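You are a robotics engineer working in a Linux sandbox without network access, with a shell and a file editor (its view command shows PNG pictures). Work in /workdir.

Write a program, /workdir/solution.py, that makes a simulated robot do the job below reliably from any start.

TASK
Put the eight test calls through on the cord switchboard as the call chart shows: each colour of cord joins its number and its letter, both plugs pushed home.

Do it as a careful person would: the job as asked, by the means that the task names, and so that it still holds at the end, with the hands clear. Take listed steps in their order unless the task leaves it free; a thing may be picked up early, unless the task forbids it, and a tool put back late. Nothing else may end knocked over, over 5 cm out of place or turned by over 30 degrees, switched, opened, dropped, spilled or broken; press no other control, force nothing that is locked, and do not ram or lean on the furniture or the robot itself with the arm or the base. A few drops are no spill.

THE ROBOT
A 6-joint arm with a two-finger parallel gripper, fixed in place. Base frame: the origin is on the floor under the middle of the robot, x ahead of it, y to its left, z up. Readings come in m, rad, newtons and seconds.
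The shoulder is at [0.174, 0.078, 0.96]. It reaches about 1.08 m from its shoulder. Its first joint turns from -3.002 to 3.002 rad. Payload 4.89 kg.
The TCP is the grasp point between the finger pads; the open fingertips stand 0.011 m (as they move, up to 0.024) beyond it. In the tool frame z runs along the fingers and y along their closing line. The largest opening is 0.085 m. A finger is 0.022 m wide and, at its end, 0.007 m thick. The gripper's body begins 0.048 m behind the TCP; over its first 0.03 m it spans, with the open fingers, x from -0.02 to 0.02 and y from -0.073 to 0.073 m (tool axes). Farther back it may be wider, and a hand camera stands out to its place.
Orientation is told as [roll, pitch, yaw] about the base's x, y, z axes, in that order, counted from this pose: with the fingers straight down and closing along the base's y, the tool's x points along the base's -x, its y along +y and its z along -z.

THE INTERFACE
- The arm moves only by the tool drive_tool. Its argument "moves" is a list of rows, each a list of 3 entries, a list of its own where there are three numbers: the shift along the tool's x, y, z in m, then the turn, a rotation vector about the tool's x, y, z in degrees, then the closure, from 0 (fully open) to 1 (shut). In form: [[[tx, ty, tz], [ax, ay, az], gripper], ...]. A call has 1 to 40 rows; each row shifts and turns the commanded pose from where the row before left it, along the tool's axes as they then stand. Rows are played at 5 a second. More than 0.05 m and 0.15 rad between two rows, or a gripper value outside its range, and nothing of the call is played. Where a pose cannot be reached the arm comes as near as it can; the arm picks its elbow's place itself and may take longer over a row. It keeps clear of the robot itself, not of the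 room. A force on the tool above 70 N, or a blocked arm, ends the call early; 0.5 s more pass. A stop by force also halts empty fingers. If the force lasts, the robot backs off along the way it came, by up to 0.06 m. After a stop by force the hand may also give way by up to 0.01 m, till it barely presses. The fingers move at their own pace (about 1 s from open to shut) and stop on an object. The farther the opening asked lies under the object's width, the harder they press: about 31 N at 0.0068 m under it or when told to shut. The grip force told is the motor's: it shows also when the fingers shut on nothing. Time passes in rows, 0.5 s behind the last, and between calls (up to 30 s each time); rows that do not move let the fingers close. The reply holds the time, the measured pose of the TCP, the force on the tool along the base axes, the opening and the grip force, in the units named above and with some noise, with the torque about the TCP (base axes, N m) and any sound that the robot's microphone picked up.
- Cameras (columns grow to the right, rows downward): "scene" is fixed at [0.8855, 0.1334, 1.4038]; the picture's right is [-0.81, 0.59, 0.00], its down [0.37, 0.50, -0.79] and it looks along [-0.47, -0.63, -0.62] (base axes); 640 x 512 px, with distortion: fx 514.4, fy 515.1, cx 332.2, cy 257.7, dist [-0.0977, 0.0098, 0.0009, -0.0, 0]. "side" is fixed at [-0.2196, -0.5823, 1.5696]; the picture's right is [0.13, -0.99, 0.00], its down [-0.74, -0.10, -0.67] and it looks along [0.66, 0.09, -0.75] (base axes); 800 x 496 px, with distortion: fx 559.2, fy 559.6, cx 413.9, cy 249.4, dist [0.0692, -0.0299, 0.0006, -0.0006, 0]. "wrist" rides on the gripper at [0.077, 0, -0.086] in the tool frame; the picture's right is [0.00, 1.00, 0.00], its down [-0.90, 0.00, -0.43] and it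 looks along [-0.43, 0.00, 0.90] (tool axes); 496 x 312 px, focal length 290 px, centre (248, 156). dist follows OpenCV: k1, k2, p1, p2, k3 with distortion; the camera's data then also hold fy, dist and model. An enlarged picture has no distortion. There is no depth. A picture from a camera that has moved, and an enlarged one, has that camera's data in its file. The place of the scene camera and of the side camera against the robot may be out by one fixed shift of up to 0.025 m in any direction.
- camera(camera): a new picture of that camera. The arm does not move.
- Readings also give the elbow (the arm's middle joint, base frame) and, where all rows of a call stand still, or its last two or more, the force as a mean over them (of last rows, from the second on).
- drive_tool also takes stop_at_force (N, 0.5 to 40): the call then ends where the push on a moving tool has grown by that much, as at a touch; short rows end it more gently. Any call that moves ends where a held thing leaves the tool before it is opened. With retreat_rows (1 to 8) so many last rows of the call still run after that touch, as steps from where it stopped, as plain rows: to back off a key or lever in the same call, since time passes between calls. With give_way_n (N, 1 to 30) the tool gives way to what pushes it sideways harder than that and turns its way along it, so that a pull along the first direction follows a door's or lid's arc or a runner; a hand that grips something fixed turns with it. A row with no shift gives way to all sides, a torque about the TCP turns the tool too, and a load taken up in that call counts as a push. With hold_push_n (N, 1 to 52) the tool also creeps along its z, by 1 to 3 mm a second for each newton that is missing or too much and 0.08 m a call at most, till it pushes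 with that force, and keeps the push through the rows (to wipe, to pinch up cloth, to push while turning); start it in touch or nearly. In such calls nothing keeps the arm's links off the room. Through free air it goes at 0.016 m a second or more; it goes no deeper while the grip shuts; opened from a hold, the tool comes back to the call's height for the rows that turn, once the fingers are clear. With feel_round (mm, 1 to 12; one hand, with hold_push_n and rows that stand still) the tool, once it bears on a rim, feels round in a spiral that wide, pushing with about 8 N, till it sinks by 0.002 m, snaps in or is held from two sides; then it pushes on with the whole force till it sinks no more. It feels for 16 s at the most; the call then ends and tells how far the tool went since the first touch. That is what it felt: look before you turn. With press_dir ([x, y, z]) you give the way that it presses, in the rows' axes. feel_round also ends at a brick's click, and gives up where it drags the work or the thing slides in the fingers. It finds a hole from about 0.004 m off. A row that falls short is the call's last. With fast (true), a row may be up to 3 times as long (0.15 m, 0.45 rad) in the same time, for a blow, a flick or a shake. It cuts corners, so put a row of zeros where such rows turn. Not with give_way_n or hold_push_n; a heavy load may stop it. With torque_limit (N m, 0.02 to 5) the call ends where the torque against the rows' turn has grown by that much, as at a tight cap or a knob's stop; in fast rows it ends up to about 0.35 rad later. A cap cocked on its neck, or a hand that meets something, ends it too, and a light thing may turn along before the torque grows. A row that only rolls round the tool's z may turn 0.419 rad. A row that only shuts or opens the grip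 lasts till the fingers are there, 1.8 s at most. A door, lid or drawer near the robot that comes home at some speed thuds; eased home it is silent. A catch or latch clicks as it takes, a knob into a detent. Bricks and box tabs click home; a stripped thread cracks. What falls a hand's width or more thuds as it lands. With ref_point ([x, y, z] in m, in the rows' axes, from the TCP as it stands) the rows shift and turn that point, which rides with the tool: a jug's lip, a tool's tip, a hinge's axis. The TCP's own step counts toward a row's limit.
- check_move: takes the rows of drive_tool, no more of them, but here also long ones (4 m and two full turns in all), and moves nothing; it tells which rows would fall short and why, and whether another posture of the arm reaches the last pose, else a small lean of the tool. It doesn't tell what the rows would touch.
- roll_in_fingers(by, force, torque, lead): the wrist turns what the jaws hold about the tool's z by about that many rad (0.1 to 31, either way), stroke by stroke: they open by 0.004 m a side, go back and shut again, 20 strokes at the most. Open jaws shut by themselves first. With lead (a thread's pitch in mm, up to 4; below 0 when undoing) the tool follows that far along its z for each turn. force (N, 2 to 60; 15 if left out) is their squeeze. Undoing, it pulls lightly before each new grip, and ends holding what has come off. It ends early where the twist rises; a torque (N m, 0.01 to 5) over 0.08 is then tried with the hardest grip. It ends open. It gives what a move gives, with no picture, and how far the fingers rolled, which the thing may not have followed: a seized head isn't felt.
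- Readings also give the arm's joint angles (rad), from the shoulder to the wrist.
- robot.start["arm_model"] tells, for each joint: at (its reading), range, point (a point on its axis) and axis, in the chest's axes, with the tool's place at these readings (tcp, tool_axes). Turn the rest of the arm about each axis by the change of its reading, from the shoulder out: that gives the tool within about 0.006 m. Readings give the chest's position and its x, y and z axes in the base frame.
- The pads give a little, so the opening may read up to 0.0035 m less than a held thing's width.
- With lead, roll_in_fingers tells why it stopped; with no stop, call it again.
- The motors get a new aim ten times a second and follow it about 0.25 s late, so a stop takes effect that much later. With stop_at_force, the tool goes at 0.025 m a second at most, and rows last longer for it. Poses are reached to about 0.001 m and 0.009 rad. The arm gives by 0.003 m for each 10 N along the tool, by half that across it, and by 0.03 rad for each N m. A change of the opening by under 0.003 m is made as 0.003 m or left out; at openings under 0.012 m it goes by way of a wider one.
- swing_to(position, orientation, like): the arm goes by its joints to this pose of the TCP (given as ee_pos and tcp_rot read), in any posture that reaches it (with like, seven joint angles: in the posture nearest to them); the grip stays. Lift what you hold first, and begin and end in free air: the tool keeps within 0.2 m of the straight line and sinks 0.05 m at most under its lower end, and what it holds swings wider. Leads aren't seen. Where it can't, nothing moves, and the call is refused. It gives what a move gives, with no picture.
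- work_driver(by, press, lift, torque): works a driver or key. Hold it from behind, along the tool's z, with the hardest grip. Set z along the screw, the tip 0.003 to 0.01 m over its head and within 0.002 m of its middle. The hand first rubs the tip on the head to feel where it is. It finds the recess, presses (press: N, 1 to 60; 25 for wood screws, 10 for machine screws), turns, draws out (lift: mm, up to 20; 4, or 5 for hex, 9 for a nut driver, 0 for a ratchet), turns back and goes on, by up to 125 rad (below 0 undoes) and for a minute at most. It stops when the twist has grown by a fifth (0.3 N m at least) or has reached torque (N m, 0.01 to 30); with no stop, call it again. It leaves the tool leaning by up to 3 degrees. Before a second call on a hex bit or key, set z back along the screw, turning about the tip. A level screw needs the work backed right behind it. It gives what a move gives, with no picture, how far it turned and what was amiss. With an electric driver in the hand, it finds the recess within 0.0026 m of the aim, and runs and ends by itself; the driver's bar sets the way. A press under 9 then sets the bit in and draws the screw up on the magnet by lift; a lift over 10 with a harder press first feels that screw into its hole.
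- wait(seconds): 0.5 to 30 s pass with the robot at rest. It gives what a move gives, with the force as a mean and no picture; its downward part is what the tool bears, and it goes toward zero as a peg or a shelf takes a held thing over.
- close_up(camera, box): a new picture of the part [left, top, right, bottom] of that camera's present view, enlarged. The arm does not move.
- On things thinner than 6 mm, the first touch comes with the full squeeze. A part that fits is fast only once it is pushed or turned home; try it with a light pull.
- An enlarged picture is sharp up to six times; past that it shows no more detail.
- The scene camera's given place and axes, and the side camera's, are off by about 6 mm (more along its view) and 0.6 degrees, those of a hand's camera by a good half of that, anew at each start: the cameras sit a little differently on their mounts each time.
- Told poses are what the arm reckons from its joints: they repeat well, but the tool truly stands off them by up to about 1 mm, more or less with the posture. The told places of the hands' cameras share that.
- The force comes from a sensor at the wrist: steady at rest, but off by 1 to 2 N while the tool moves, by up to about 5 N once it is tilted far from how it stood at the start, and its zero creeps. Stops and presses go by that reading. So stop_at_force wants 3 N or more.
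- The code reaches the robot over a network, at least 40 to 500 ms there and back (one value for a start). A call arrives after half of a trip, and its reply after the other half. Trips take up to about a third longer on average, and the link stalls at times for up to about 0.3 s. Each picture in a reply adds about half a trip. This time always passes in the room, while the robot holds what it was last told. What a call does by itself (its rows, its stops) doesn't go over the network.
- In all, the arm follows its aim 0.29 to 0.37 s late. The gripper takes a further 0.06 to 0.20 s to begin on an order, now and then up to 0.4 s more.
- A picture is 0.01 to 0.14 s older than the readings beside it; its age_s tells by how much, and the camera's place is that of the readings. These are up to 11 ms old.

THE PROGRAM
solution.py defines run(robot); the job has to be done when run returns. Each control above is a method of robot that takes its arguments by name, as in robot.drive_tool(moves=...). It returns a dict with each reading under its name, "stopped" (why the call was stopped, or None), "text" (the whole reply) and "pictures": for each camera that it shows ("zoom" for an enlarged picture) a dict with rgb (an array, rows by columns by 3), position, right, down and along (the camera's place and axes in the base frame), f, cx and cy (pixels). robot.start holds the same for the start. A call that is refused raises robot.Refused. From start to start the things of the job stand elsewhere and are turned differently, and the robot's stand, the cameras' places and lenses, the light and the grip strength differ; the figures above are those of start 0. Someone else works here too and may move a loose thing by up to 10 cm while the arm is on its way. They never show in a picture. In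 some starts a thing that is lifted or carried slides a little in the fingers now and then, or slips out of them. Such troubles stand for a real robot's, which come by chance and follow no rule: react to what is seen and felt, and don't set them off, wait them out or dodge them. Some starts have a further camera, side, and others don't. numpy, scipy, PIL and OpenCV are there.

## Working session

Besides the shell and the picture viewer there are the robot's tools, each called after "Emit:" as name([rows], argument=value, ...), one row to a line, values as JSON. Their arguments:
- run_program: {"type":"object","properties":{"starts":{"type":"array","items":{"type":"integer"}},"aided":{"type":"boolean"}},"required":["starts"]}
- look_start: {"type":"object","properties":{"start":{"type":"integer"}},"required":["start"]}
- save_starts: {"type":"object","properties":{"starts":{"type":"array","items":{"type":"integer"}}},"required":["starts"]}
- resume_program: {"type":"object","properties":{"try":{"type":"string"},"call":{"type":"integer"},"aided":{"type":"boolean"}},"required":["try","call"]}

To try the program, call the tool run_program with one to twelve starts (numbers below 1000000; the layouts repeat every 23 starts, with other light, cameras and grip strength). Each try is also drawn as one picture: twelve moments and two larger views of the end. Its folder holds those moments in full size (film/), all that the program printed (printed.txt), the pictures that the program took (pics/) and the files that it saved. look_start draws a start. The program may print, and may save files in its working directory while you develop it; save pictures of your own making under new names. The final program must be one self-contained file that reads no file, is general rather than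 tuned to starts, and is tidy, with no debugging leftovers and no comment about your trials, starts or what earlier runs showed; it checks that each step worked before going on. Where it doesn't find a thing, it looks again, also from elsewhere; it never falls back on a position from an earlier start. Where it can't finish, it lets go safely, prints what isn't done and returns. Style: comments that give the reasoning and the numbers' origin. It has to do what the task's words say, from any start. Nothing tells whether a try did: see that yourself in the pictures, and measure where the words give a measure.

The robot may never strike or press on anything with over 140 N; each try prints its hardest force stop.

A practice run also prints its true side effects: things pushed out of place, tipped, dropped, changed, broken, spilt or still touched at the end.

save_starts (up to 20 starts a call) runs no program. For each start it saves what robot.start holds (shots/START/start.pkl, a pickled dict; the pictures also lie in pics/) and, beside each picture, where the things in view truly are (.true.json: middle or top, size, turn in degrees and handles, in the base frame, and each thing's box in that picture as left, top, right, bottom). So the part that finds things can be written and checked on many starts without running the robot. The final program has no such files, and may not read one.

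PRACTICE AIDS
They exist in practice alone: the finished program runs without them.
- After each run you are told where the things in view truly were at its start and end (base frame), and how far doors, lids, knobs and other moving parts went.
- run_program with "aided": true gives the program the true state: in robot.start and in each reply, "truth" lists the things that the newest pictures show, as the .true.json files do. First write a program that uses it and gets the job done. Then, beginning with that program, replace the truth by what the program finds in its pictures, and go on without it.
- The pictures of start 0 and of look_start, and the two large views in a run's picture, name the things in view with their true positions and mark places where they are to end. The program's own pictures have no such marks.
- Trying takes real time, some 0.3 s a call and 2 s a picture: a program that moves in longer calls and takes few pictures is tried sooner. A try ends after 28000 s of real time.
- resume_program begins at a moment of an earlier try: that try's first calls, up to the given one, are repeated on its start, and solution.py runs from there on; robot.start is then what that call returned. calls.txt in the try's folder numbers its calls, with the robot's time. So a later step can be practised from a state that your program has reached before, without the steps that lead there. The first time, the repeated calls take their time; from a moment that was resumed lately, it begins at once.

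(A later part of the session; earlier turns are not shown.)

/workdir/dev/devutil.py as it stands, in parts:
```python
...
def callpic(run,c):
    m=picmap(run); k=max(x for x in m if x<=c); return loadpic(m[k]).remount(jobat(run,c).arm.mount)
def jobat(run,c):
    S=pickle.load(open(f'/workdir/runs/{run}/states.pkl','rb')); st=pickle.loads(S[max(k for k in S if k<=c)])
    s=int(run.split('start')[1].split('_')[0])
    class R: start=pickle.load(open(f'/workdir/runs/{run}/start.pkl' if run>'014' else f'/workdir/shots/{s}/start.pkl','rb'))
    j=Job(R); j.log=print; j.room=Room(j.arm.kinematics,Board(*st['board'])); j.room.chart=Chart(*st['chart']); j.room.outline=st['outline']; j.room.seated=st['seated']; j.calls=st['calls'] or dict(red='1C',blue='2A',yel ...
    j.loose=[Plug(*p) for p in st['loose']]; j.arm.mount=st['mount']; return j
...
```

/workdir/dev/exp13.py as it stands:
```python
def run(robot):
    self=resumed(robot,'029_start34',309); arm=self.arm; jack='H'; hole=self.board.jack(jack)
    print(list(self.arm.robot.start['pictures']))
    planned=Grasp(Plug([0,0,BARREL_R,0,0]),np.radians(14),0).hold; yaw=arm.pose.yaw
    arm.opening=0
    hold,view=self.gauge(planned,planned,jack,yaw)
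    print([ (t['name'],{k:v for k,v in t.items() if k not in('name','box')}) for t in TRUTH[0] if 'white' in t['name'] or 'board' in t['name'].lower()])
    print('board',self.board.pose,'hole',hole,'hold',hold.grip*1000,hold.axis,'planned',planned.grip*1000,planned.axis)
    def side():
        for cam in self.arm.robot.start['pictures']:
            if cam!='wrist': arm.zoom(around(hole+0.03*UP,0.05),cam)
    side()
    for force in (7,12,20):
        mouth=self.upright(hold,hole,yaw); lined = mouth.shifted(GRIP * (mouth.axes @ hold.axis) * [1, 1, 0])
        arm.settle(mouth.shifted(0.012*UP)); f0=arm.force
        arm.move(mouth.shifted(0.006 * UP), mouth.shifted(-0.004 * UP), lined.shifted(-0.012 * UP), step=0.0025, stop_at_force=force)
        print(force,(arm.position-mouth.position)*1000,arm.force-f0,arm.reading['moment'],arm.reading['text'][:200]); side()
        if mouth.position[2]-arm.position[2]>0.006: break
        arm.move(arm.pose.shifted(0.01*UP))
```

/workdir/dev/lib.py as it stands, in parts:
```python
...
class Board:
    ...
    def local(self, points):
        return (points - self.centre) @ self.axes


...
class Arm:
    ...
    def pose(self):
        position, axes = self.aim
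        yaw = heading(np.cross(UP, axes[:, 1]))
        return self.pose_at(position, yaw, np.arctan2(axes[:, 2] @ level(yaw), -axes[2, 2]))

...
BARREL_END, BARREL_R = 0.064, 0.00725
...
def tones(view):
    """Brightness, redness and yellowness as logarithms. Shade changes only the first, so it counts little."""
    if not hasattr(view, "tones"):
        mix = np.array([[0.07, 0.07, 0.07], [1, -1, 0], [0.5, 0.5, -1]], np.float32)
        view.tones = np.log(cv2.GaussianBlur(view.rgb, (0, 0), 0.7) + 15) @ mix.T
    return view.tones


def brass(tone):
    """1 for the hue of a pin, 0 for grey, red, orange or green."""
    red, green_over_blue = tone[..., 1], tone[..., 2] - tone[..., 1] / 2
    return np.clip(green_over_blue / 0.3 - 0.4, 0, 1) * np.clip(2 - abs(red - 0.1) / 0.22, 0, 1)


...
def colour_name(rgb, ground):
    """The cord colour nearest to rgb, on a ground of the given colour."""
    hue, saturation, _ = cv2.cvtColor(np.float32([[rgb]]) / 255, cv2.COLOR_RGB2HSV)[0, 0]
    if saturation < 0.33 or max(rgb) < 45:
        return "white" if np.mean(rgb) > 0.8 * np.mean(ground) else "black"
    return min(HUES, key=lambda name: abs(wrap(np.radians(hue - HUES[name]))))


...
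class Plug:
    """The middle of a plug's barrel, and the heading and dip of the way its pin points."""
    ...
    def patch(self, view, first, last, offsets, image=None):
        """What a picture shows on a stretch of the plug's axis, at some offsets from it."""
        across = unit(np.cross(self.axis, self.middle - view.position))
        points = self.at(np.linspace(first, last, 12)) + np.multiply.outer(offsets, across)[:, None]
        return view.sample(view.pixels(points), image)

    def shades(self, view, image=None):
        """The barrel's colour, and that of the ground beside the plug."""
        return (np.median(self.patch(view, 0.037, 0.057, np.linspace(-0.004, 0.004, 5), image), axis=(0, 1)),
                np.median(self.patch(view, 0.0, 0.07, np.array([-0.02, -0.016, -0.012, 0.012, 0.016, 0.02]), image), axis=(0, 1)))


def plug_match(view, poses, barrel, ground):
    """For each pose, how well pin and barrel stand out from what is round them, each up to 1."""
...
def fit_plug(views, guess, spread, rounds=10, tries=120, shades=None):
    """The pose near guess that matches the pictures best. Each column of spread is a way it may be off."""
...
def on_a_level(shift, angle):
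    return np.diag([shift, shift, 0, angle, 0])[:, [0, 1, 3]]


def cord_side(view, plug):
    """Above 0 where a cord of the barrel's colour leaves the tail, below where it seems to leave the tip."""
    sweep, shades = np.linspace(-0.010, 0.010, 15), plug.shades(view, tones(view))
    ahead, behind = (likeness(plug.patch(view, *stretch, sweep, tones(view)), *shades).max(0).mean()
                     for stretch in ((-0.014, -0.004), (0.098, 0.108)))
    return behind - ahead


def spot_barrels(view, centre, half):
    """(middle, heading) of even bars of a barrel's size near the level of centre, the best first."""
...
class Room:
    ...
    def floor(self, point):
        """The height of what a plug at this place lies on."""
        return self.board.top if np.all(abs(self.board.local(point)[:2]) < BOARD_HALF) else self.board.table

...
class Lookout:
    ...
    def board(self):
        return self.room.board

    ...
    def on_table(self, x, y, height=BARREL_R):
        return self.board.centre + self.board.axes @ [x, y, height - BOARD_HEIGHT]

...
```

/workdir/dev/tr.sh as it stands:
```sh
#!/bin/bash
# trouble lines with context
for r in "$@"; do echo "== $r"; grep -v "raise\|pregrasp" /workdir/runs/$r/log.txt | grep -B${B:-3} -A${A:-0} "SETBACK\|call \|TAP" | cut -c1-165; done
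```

View /workdir/dev/m0.png

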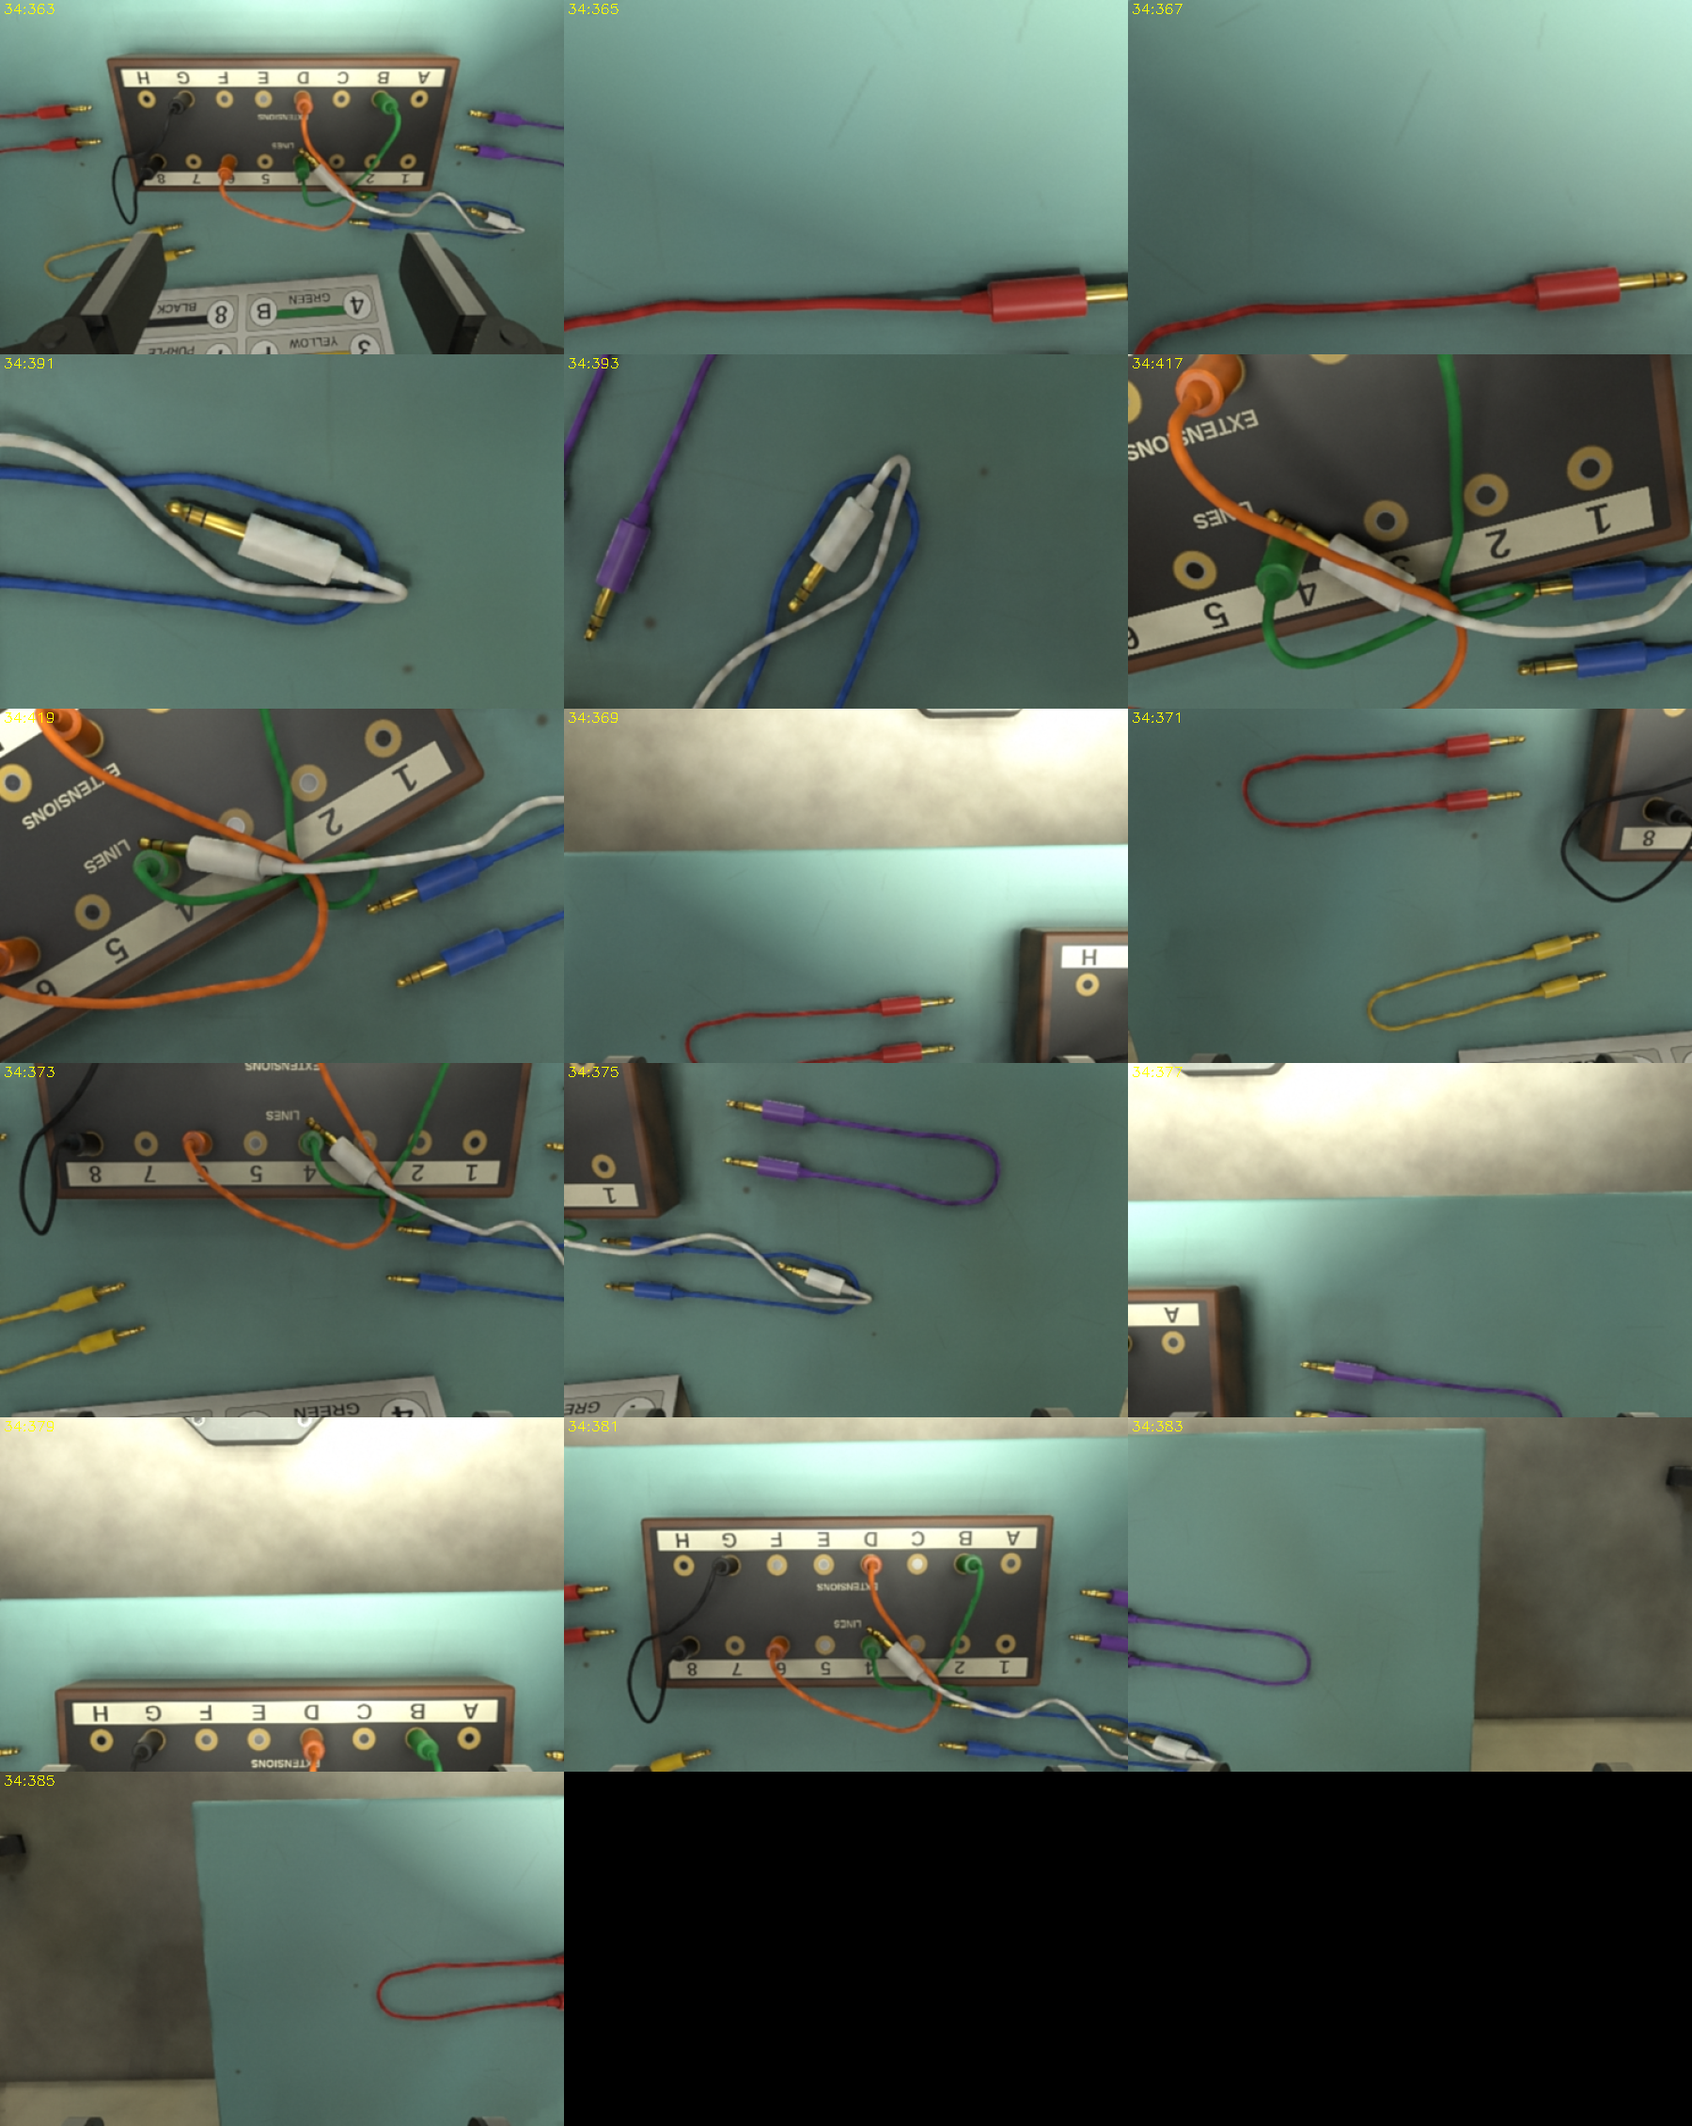

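```bash
cd /workdir/dev; cat > t45.py <<'E'
from devutil import *
import sys
run='029_start34'
for c,xy in ((393,(0.298,-0.148)),(419,(0.051,-0.05))):
    j=jobat(run,c); v=callpic(run,c); near=j.on_table(*xy); near[2]=j.room.floor(near)+BARREL_R
    print(c)
    for spot,yaw in spot_barrels(v,near,0.17): print('  barrel',j.board.local(spot).round(3),round(np.degrees(yaw-j.board.yaw)))
    for spot, yaw in spot_barrels(v, near, 0.17):
        for way in (yaw, yaw + np.pi):
            guess = Plug([*spot, way, 0]); b=brass(guess.patch(v, 0, 0.028, np.linspace(-0.006, 0.006, 7), tones(v))).mean()
            if b> 0.05:
                plug = fit_plug([v], guess, on_a_level(0.002, 0.07), rounds=6, tries=56)
                print('  ',j.board.local(plug.middle).round(3),round(np.degrees(plug.yaw-j.board.yaw)),colour_name(*plug.shades(v)),plug.shades(v),round(plug.quality,2),plug_match(v,plug.pose[None],*plug.shades(v,tones(v))),round(cord_side(v,plug),2))
E
python3 t45.py; grep -v "raise" ../runs/029_start34/log.txt | awk -F'[[ ]' '$2>=840' | cut -c1-150
```

```text
393
  barrel [ 0.299 -0.144 -0.053] -14
  barrel [ 0.262 -0.045 -0.053] -14
  barrel [ 0.29  -0.128 -0.053] 6
  barrel [ 0.255 -0.133 -0.053] -14
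  barrel [ 0.279 -0.153 -0.053] -44
  barrel [ 0.309 -0.136 -0.053] -4
  barrel [ 0.254 -0.055 -0.053] -24
  barrel [ 0.229 -0.112 -0.053] -34
  barrel [ 0.3   -0.165 -0.053] -44
  barrel [ 0.222 -0.131 -0.053] -4
  barrel [ 0.257 -0.032 -0.053] 26
  barrel [ 0.242 -0.134 -0.053] 6
   [ 0.299 -0.146 -0.053] 161 white (array([160.6865, 160.9443, 147.2041], dtype=float32), array([55.0103, 68.2461, 79.8174], dtype=float32)) 0.8 [[0.8374 0.7548]] -0.98
   [ 0.262 -0.045 -0.053] 170 purple (array([ 90.9028,  68.0615, 113.9082], dtype=float32), array([70.001, 89.251, 82.668], dtype=float32)) 0.86 [[0.8775 0.8394]] 1.0
   [ 0.287 -0.13  -0.053] 185 blue (array([39.3906, 53.9136, 74.877 ], dtype=float32), array([72.2227, 93.6479, 87.    ], dtype=float32)) 0.23 [[0.2928 0.1396]] -0.75
   [ 0.252 -0.132 -0.053] -13 white (array([58.8984, 64.2559, 47.5659], dtype=float32), array([60.5566, 78.1948, 74.4727], dtype=float32)) 0.21 [[0.4129 0.1379]] -0.74
   [ 0.28  -0.151 -0.053] 137 black (array([50.127 , 63.125 , 57.8174], dtype=float32), array([59.5088, 75.5825, 81.332 ], dtype=float32)) 0.0 [[0.3293 0.    ]] 0.0
   [ 0.308 -0.138 -0.053] 179 blue (array([37.5854, 48.1279, 73.6855], dtype=float32), array([71.0918, 91.9512, 86.6406], dtype=float32)) 0.28 [[ 0.383  -0.0825]] -0.62
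   [ 0.254 -0.048 -0.053] 163 purple (array([67.7124, 45.9258, 90.2334], dtype=float32), array([70.9023, 89.4248, 83.0513], dtype=float32)) 0.24 [[ 0.5458 -0.0187]] 1.0
   [ 0.23  -0.11  -0.053] -36 white (array([66.4614, 85.1875, 79.144 ], dtype=float32), array([62.5264, 80.1562, 84.0869], dtype=float32)) 0.22 [[0.2646 0.    ]] 0.0
   [ 0.302 -0.164 -0.053] 136 black (array([47.5938, 59.4004, 53.7222], dtype=float32), array([56.5625, 72.5898, 75.0176], dtype=float32)) 0.0 [[0.1732 0.005 ]] -0.03
   [ 0.227 -0.129 -0.053] -6 white (array([55.5879, 70.7422, 64.9717], dtype=float32), array([62.5156, 79.2188, 73.104 ], dtype=float32)) 0.0 [[0.3559 0.    ]] 0.0
   [ 0.255 -0.033 -0.053] 194 white (array([68.25  , 82.5986, 82.0605], dtype=float32), array([71.583 , 87.2324, 84.0156], dtype=float32)) 0.0 [[0.2784 0.    ]] 0.0
   [ 0.242 -0.134 -0.053] -4 white (array([58.2344, 72.5938, 66.4419], dtype=float32), array([61.896 , 79.3994, 74.4873], dtype=float32)) 0.0 [[0.4309 0.    ]] 0.0
419
  barrel [ 0.133 -0.107  0.007] -4
  barrel [ 0.129 -0.144  0.007] -4
  barrel [0.    0.058 0.007] 46
  barrel [ 0.048 -0.044  0.007] -44
  barrel [ 0.124 -0.124  0.007] 26
  barrel [ 0.136 -0.125  0.007] 26
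  barrel [-0.084 -0.06   0.007] -4
  barrel [ 0.011 -0.058  0.007] -34
  barrel [-0.04  -0.085  0.007] -24
  barrel [ 0.156 -0.069  0.007] 6
  barrel [ 0.146 -0.086  0.007] -24
  barrel [-0.038 -0.056  0.007] 6
  barrel [-0.023  0.034  0.007] -34
  barrel [ 0.029 -0.086  0.007] 26
  barrel [ 0.011 -0.085  0.007] -24
  barrel [0.018 0.049 0.007] 96
  barrel [-0.045 -0.025  0.007] -24
  barrel [-0.091 -0.07   0.007] -4
  barrel [-0.064 -0.033  0.007] -4
  barrel [-0.041 -0.072  0.007] -4
  barrel [ 0.12  -0.069  0.007] -4
  barrel [-0.013  0.048  0.007] -14
  barrel [-0.068 -0.07   0.007] -4
  barrel [ 0.125 -0.088  0.007] 36
  barrel [ 0.029 -0.07   0.007] -4
  barrel [ 0.178 -0.051  0.007] 86
  barrel [-0.056 -0.044  0.007] 6
  barrel [ 0.112 -0.056  0.007] 26
  barrel [ 0.084 -0.108  0.007] 116
  barrel [0.02  0.014 0.007] 96
   [ 0.138 -0.106  0.007] 173 blue (array([ 41.5469,  63.5957, 114.6851], dtype=float32), array([73.002 , 91.7773, 84.0029], dtype=float32)) 0.55 [[0.8024 0.3787]] 1.0
   [ 0.131 -0.143  0.007] 174 blue (array([ 45.9951,  69.9785, 124.3052], dtype=float32), array([72.9854, 92.1562, 84.2808], dtype=float32)) 0.54 [[0.5963 0.4862]] 1.0
   [0.003 0.059 0.007] 225 white (array([254.9307, 254.9199, 245.7188], dtype=float32), array([94.    , 89.    , 69.2422], dtype=float32)) 0.24 [[0.1758 0.3121]] 1.0
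   [ 0.049 -0.046  0.007] -44 white (array([168.4648, 165.9121, 148.6875], dtype=float32), array([69.873 , 77.626 , 57.7139], dtype=float32)) 0.0 [[-0.0301  0.5458]] -0.72
   [ 0.046 -0.044  0.007] 139 white (array([172.7695, 169.5039, 153.1484], dtype=float32), array([66.7656, 69.8125, 54.7969], dtype=float32)) 0.49 [[0.4755 0.5148]] 0.64
   [ 0.122 -0.127  0.007] 204 white (array([70.7012, 89.1582, 82.0928], dtype=float32), array([70.7144, 89.3906, 83.2041], dtype=float32)) 0.0 [[0.23 0.  ]] 0.0
   [ 0.135 -0.126  0.007] 208 white (array([72.3315, 91.5122, 84.5298], dtype=float32), array([68.8125, 87.0625, 87.8477], dtype=float32)) 0.0 [[0.2328 0.    ]] 0.0
   [-0.086 -0.057  0.007] -7 white (array([137.    , 131.3594, 108.415 ], dtype=float32), array([52.5156, 48.9502, 38.    ], dtype=float32)) 0.07 [[0.0293 0.18  ]] -1.0
   [-0.086 -0.057  0.007] 175 white (array([137.    , 131.5469, 108.5   ], dtype=float32), array([56.5234, 48.    , 38.    ], dtype=float32)) 0.0 [[0.     0.2327]] 1.0
   [ 0.011 -0.061  0.007] -27 white (array([135.0117, 130.1094, 109.6562], dtype=float32), array([58.    , 73.3984, 54.873 ], dtype=float32)) 0.14 [[0.0621 0.3241]] 0.0
   [ 0.014 -0.06   0.007] 149 white (array([132.6035, 127.7559, 107.7793], dtype=float32), array([58.1191, 63.3594, 54.9282], dtype=float32)) 0.28 [[0.289  0.2671]] 0.0
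   [-0.041 -0.083  0.007] 160 white (array([48.2471, 60.3779, 53.1816], dtype=float32), array([63.4004, 74.0312, 61.2969], dtype=float32)) 0.0 [[0.1055 0.    ]] 0.0
   [ 0.153 -0.068  0.007] 186 orange (array([91.1318, 68.0562, 56.1069], dtype=float32), array([ 87.3076, 110.7773, 100.5986], dtype=float32)) 0.26 [[0.1709 0.4165]] -0.9
   [ 0.143 -0.085  0.007] 160 white (array([66.4355, 82.9531, 75.6582], dtype=float32), array([83.0518, 80.4668, 94.8931], dtype=float32)) 0.14 [[0.0525 0.3794]] 0.82
   [-0.036 -0.056  0.007] 3 white (array([143.6694, 140.7773, 116.709 ], dtype=float32), array([58.2969, 53.6875, 46.2095], dtype=float32)) 0.09 [[0.0157 0.5522]] 0.11
   [-0.036 -0.056  0.007] 182 white (array([143.4888, 140.8066, 116.3945], dtype=float32), array([62.8389, 50.4219, 40.0791], dtype=float32)) 0.13 [[0.0319 0.4685]] -0.01
   [-0.027  0.038  0.007] 147 yellow (array([213.8125, 184.    ,  96.    ], dtype=float32), array([73.0781, 72.6909, 65.6729], dtype=float32)) 0.0 [[0.     0.3172]] -0.26
   [ 0.03  -0.083  0.007] 19 white (array([54.6064, 66.8027, 59.9648], dtype=float32), array([66.6948, 79.7559, 68.1558], dtype=float32)) 0.1 [[0.1182 0.1627]] 0.98
   [ 0.01  -0.084  0.007] 159 white (array([54.5684, 66.2656, 59.2344], dtype=float32), array([68.0137, 75.1006, 61.5747], dtype=float32)) 0.16 [[0.0659 0.4005]] 1.0
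   [0.018 0.046 0.007] 277 orange (array([196.5215, 100.4434,  38.6494], dtype=float32), array([85.2891, 85.1406, 75.7637], dtype=float32)) 0.14 [[0.1467 0.143 ]] -0.93
   [-0.043 -0.027  0.007] -30 white (array([54.7939, 53.5249, 51.5137], dtype=float32), array([59.7969, 58.3677, 55.5068], dtype=float32)) 0.0 [[0.2802 0.    ]] 0.0
   [-0.093 -0.066  0.007] -9 orange (array([59.8594, 43.8145, 32.    ], dtype=float32), array([60.0674, 74.7188, 63.623 ], dtype=float32)) 0.21 [[0.254  0.1736]] -0.98
   [-0.089 -0.067  0.007] 179 orange (array([59.7031, 44.0908, 32.9531], dtype=float32), array([50.    , 50.9688, 44.7344], dtype=float32)) 0.0 [[0.     0.2483]] 1.0
   [-0.069 -0.033  0.007] -6 orange (array([111.6719,  52.125 ,  14.666 ], dtype=float32), array([63.9961, 59.0742, 54.0938], dtype=float32)) 0.2 [[0.1918 0.2201]] 0.85
   [-0.066 -0.033  0.007] 175 orange (array([110.0469,  51.3916,  12.5908], dtype=float32), array([115.2378,  59.1064,  51.9072], dtype=float32)) 0.0 [[0.     0.2098]] -0.93
   [-0.045 -0.068  0.007] -6 orange (array([94.2871, 62.6436, 33.25  ], dtype=float32), array([75.1875, 74.0479, 62.5332], dtype=float32)) 0.22 [[0.1749 0.2935]] 0.03
   [-0.038 -0.073  0.007] 176 orange (array([74.25  , 55.0049, 32.8804], dtype=float32), array([77.9062, 78.7188, 69.4775], dtype=float32)) 0.27 [[0.2497 0.3032]] 0.02
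   [ 0.118 -0.068  0.007] -5 orange (array([90.9912, 72.522 , 60.2236], dtype=float32), array([82.3267, 99.9912, 88.9375], dtype=float32)) 0.27 [[0.1914 0.389 ]] 0.81
   [ 0.119 -0.068  0.007] 180 white (array([90.1626, 72.1094, 61.3989], dtype=float32), array([68.6211, 74.666 , 64.7461], dtype=float32)) 0.04 [[0.0036 0.3601]] -0.78
   [-0.015  0.05   0.007] -18 white (array([254.0312, 253.5938, 233.0547], dtype=float32), array([187.6572, 107.3066,  74.    ], dtype=float32)) 0.14 [[0.1833 0.1141]] 0.99
   [-0.013  0.048  0.007] 166 white (array([152.0312, 151.1406, 131.4531], dtype=float32), array([188.2461, 170.9062,  96.0625], dtype=float32)) 0.0 [[0. 0.]] 0.0
   [-0.066 -0.068  0.007] -5 orange (array([64.2168, 46.0938, 34.9878], dtype=float32), array([59.0312, 73.0566, 63.0723], dtype=float32)) 0.19 [[0.1104 0.3435]] 0.0
   [-0.067 -0.075  0.007] 174 black (array([54.7314, 46.8027, 36.8213], dtype=float32), array([58.3594, 73.4023, 64.5625], dtype=float32)) 0.17 [[0.0879 0.1765]] 0.33
   [ 0.125 -0.087  0.007] 35 white (array([62.48  , 76.0195, 69.666 ], dtype=float32), array([72.292 , 81.5933, 81.6641], dtype=float32)) 0.02 [[0.0482 0.0034]] 0.0
   [ 0.121 -0.089  0.007] 208 white (array([61.6045, 75.5342, 69.4795], dtype=float32), array([70.8281, 78.3359, 77.9531], dtype=float32)) 0.0 [[0.2268 0.    ]] 0.0
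   [ 0.026 -0.068  0.007] -5 white (array([69.3311, 56.2793, 48.3965], dtype=float32), array([64.6982, 80.2188, 69.3203], dtype=float32)) 0.3 [[0.3113 0.2956]] 0.27
   [ 0.029 -0.074  0.007] 177 orange (array([62.8438, 49.4746, 42.0991], dtype=float32), array([85.9697, 83.6895, 72.0488], dtype=float32)) 0.21 [[0.1763 0.2531]] -0.59
   [ 0.18  -0.054  0.007] 89 white (array([ 86.832 , 112.1646, 102.6299], dtype=float32), array([ 83.9219, 103.7031,  93.1973], dtype=float32)) 0.0 [[0. 0.]] 0.0
   [-0.058 -0.041  0.007] 1 orange (array([76.5835, 43.2344, 30.3652], dtype=float32), array([119.8594,  70.6704,  55.5312], dtype=float32)) 0.23 [[0.3071 0.0554]] 0.07
   [-0.055 -0.04   0.007] 181 orange (array([68.5742, 42.9761, 31.9434], dtype=float32), array([123.5469,  73.5   ,  54.1772], dtype=float32)) 0.0 [[0.     0.0223]] -0.0
   [ 0.112 -0.053  0.007] 24 white (array([176.7842, 172.6777, 147.2373], dtype=float32), array([74.5781, 72.9102, 66.0371], dtype=float32)) 0.19 [[0.2359 0.1529]] 0.0
   [ 0.117 -0.056  0.007] 207 white (array([179.2451, 174.8281, 148.7344], dtype=float32), array([72.1846, 73.1279, 65.1797], dtype=float32)) 0.17 [[0.1049 0.2681]] 0.0
   [ 0.084 -0.106  0.007] 112 white (array([69.9062, 87.3887, 79.6875], dtype=float32), array([68.6426, 86.7422, 74.1523], dtype=float32)) 0.0 [[0.0435 0.    ]] 0.0
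   [ 0.085 -0.104  0.007] 302 white (array([68.9697, 86.0747, 78.0977], dtype=float32), array([70.168 , 86.3853, 75.3848], dtype=float32)) 0.0 [[0.2133 0.    ]] 0.0
   [0.02  0.016 0.007] 280 orange (array([138.6895,  86.585 ,  40.2939], dtype=float32), array([73.7178, 73.625 , 67.647 ], dtype=float32)) 0.17 [[0.1586 0.1922]] 0.44
[842 t1910] survey whi0.51 whi0.48 covered set()
[846 t1924] located white [([0.259, -0.16], 61, 11)]
[846 t1924] plans [('5', np.float64(0.91), [-0.18, -0.23]), ('H', np.float64(0.5), [-0.39, 0.04])]
[846 t1924] fetch [-8.0, 0.0] 0.03 
[846 t1924] fetch to [0.27, -0.18] 1
[852 t1941] pregrasp [0.58, 0.39, 0.0] 0.4 q 0.83
[855 t1946] grip 0.0144 33.0
[863 t1975] furniture 0.90 0.2 chart 0.95
[867 t1982] located white [([0.265, -0.163], 16, 8)]
[867 t1982] plans [('5', np.float64(0.91), [-0.18, -0.23]), ('H', np.float64(0.5), [-0.39, 0.04])]
[867 t1982] direct 5 [50.0, 0.0] 0.03
[872 t1991] pregrasp [0.16, 0.12, 0.0] 0.4 q 0.80
[875 t1996] grip 0.0144 32.7
[880 t2022]   gauge [0.67, 0.67, 0.67] [-0.09, 0.96, -0.26] nod -1.3 true [-1.6, 1.0, 1.5]
[886 t2038]   gauge [0.62, 0.62, 0.57] [-0.09, 0.96, -0.25] nod -1.3 true [-1.8, 0.7, 1.3]
[887 t2042] enter 10.0 ring None
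[888 t2044] push 35.8 20 snap lean 50
[895 t2055]   touch 5 [0.3, -0.51, 0.78] None 0.0084
[900 t2068] furniture 0.90 0.4 chart 0.99
[904 t2075] located white []
[916 t2099] survey whi0.70 covered {'white'}
[916 t2099] SETBACK white no loose white plug in sight
[920 t2106] furniture 0.90 0.4 chart 1.00
[924 t2113] located white [([-0.268, -0.18], -158, 3)]
[924 t2113] direct H [35.0, 8.0] 0.023
[929 t2124] pregrasp [0.71, -0.66, 0.0] -0.7 q 0.91
[932 t2129] grip 0.0141 32.6
[935 t2142]   gauge [0.76] [3.42, -3.69, -0.8] nod -2.2 true [-0.3, -0.2, 0.1]
[941 t2158]   gauge [0.52, 0.57, 0.67] [3.43, -3.68, -0.81] nod -2.2 true [-0.8, -0.3, -0.1]
[942 t2163] enter 10.4 ring [0.15, 0.04]
[943 t2165] push 33.6 2 None lean 35
[950 t2176]   touch H [0.14, 0.4, 4.46] None 0.0081
[957 t2188] PRESS H [0.06, 1.04, -1.14] snap 0.0081
[964 t2199]   touch H [0.22, -0.38, -0.44] None 0.0081
[969 t2213] furniture 0.90 0.8 chart 1.00
[971 t2217]   unseen (0.3, -1, -1) ['4']
[973 t2223]   unseen (0.3, -1, -1) ['8']
[977 t2234] doubtful [] of 16
```

```bash
cd /workdir/dev; B=6 A=3 ./tr.sh 029_start30 029_start26 029_start36 029_start39; for r in 029_start48 029_start29; do echo == $r; grep -v "raise\|pregrasp" ../runs/$r/log.txt | grep -B3 -A2 "MISS\|PRESS\|SHAKE" | cut -c1-130; done
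```

```text
== 029_start30
[323 t641] direct H [50.0, 0.0] 0.03
[331 t655] grip 0.0148 32.7
[334 t668]   gauge [0.81] [0.01, -1.39, -0.53] nod -2.7 true [-0.7, 0.5, 0.9]
[340 t682]   gauge [0.71, 0.76] [-0.12, -1.25, -0.55] nod -2.4 true [-1.7, 0.6, 1.2]
[341 t686] enter 10.6 ring [0.1, 0.17]
[342 t688] push 28.5 -6 None lean 50
   call 343 None  None [-13.5, 7.9, -6.1] 0.0137
[349 t697]   touch H [0.12, 0.39, 2.35] None 0.0088
[356 t707] PRESS H [0.13, 1.1, -0.75] snap 0.0081
[363 t716]   touch H [-0.3, 0.4, -0.35] None 0.0088
--
[396 t794] furniture 0.91 0.4 chart 0.99
[400 t801] located yellow [([-0.176, -0.078], 20, 0), ([-0.226, -0.179], 178, 0)]
[400 t801] plans [('3', np.float64(0.6), [0.25, -0.2]), ('F', np.float64(0.2), [-0.06, -0.22])]
[400 t801] fetch [-20.0, 0.0] 0.03 
[400 t801] fetch to [-0.22, -0.13] -40
[408 t813] grip 0.0144 33.0
[409 t816] SETBACK yellow the plug left the fingers or its cord was caught
[417 t838] furniture 0.91 0.3 chart 0.98
[421 t847] located yellow [([-0.177, -0.074], 20, 0), ([-0.126, -0.183], -3, 0)]
[421 t847] plans [('3', np.float64(0.6), [0.25, -0.2]), ('F', np.float64(0.2), [-0.06, -0.22])]
== 029_start26
[471 t1011] direct 7 [50.0, 0.0] 0.03
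[479 t1027] grip 0.0147 40.0
[485 t1058]   gauge [0.67, 0.67, 0.67] [-0.02, 0.72, 0.79] nod -1.8
[491 t1073]   gauge [0.62, 0.67, 0.62] [0.56, 1.41, 0.84] nod -0.3
[492 t1077] enter 10.2 ring None
[493 t1079] push 25.8 -9 None lean 50
   call 494 None  None [-8.5, 4.5, -8.8] 0.0147
[500 t1088]   touch 7 [-0.54, -0.35, 4.46] None 0.0088
[507 t1099] PRESS 7 [-0.2, 0.3, -0.54] snap 0.0084
[514 t1108]   touch 7 [-0.18, -0.27, -0.24] None 0.0088
--
[585 t1272] push 30.7 33 snap lean 50
[592 t1281]   touch B [-0.22, -0.11, 0.06] None 0.0084
[597 t1293] furniture 0.84 0.2 chart 0.99
[601 t1298] located green [([0.346, -0.019], 12, 0)]
[601 t1298] direct 4 [50.0, 15.0] 0.03
[608 t1312]   high [0.83, -0.37, 7.86]
[609 t1313] SETBACK green the fingers came down on something
[614 t1327] furniture 0.83 0.1 chart 0.87
[618 t1332] located green [([0.346, -0.02], 12, 0)]
[618 t1332] direct 4 [45.0, 15.0] 0.03
== 029_start36
[640 t1522] furniture 0.81 0.2 chart 0.96
[644 t1529] located purple [([0.273, -0.137], -146, 2), ([0.304, -0.162], -123, 0)]
[644 t1529] plans [('7', np.float64(0.84), [0.08, -0.21]), ('E', np.float64(0.2), [-0.02, -0.22])]
[644 t1529] fetch [35.0, -12.0] 0.009 SLEEVE
[644 t1529] fetch to [0.32, -0.17] -143
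[653 t1548] grip 0.0 32.0
[655 t1551] SETBACK purple the fingers did not close on the plug alone
[660 t1568] furniture 0.81 0.2 chart 0.99
[664 t1574] located purple [([0.271, -0.134], -146, 0), ([0.314, -0.169], -118, 2)]
[664 t1574] plans [('7', np.float64(0.84), [0.08, -0.21]), ('E', np.float64(0.2), [-0.02, -0.22])]
== 029_start39
[276 t644] furniture 0.94 0.3 chart 0.92
[284 t660] survey red0.79 red0.68 yel0.71 yel0.71 whi0.69 whi0.66 ora0.72 ora0.64 pur0.80 pur0.75 covered {'orange'}
[288 t667] located white [([0.224, -0.217], 175, -16), ([0.213, -0.195], -165, 0)]
[288 t667] plans [('H', np.float64(0.77), [-0.37, -0.05]), ('5', np.float64(0.53), [-0.16, -0.24])]
[288 t667] fetch [-50.0, -12.0] 0.03 
[288 t667] fetch to [0.15, -0.15] -165
[293 t681] SETBACK white the plug is no longer where it was
[297 t690] furniture 0.93 0.2 chart 0.95
[301 t696] located white [([0.213, -0.195], -164, 0), ([0.223, -0.22], 177, 0)]
[301 t696] plans [('H', np.float64(0.77), [-0.37, -0.05]), ('5', np.float64(0.53), [-0.16, -0.24])]
== 029_start48
[540 t1226] enter 10.4 ring [-0.39, 0.12]
[541 t1228] push 28.8 31 None lean 50
[548 t1238]   touch 2 [-0.13, -0.49, 2.93] None 0.0085
[555 t1248] PRESS 2 [-0.66, -0.19, 2.53] snap 0.0085
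[562 t1258]   touch 2 [-0.03, 0.59, 3.33] None 0.0092
[569 t1268] PRESS 2 [0.58, 0.22, 1.53] None 0.0092
[576 t1279]   touch 2 [0.06, -0.26, 3.53] None 0.008
[583 t1289] PRESS 2 [0.0, 0.31, 1.53] None 0.008
[590 t1299]   touch 2 [-1.02, -0.15, 3.33] None 0.0085
[595 t1312] furniture 0.76 0.2 chart 0.91
--
[609 t1346] enter 10.6 ring [-0.37, 0.12]
[610 t1349] push 31.2 26 snap lean 50
[617 t1358]   touch 2 [-0.05, -0.55, 1.93] None 0.0085
[624 t1369] PRESS 2 [-0.3, 1.2, -0.17] None 0.008
[631 t1379]   touch 2 [0.17, 0.04, -0.07] None 0.0085
[636 t1392] furniture 0.76 0.3 chart 0.95
--
[708 t1543] grip 0.0145 27.0
[714 t1573]   gauge [0.86] [-0.71, 2.59, 0.64] nod -0.9
[720 t1588]   gauge [0.52, 0.48, 0.43] [-0.71, 2.59, 0.63] nod -0.9
[721 t1592] MISS 0.6 ring None
[726 t1596]   gauge [0.48, 0.48, 0.48] [-0.71, 2.59, 0.63] nod -0.9
[727 t1600] MISS 0.7 ring None
[732 t1604]   gauge [0.48, 0.57, 0.52] [-0.71, 2.59, 0.63] nod -0.9
[733 t1608] MISS 0.9 ring None
[738 t1613]   gauge [0.48, 0.57, 0.57] [-0.71, 2.59, 0.63] nod -0.9
[739 t1617] enter 10.2 ring None
== 029_start29
[637 t1528] direct 1 [50.0, 0.0] 0.03
[645 t1546] grip 0.0144 29.5
[651 t1579]   gauge [0.76] [0.02, 0.02, 0.02] nod 0.2 true [-0.2, -0.8, -0.1]
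[653 t1589]   SHAKE stopped [-16.74, -9.96, 0.6] [-0.1, 1.8, -0.7]
[657 t1593]   gauge [0.71, 0.71, 0.71] [-0.62, -0.49, -0.28] nod 0.3 true [0.0, -0.1, -0.7]
[658 t1598] enter 10.7 ring None
```

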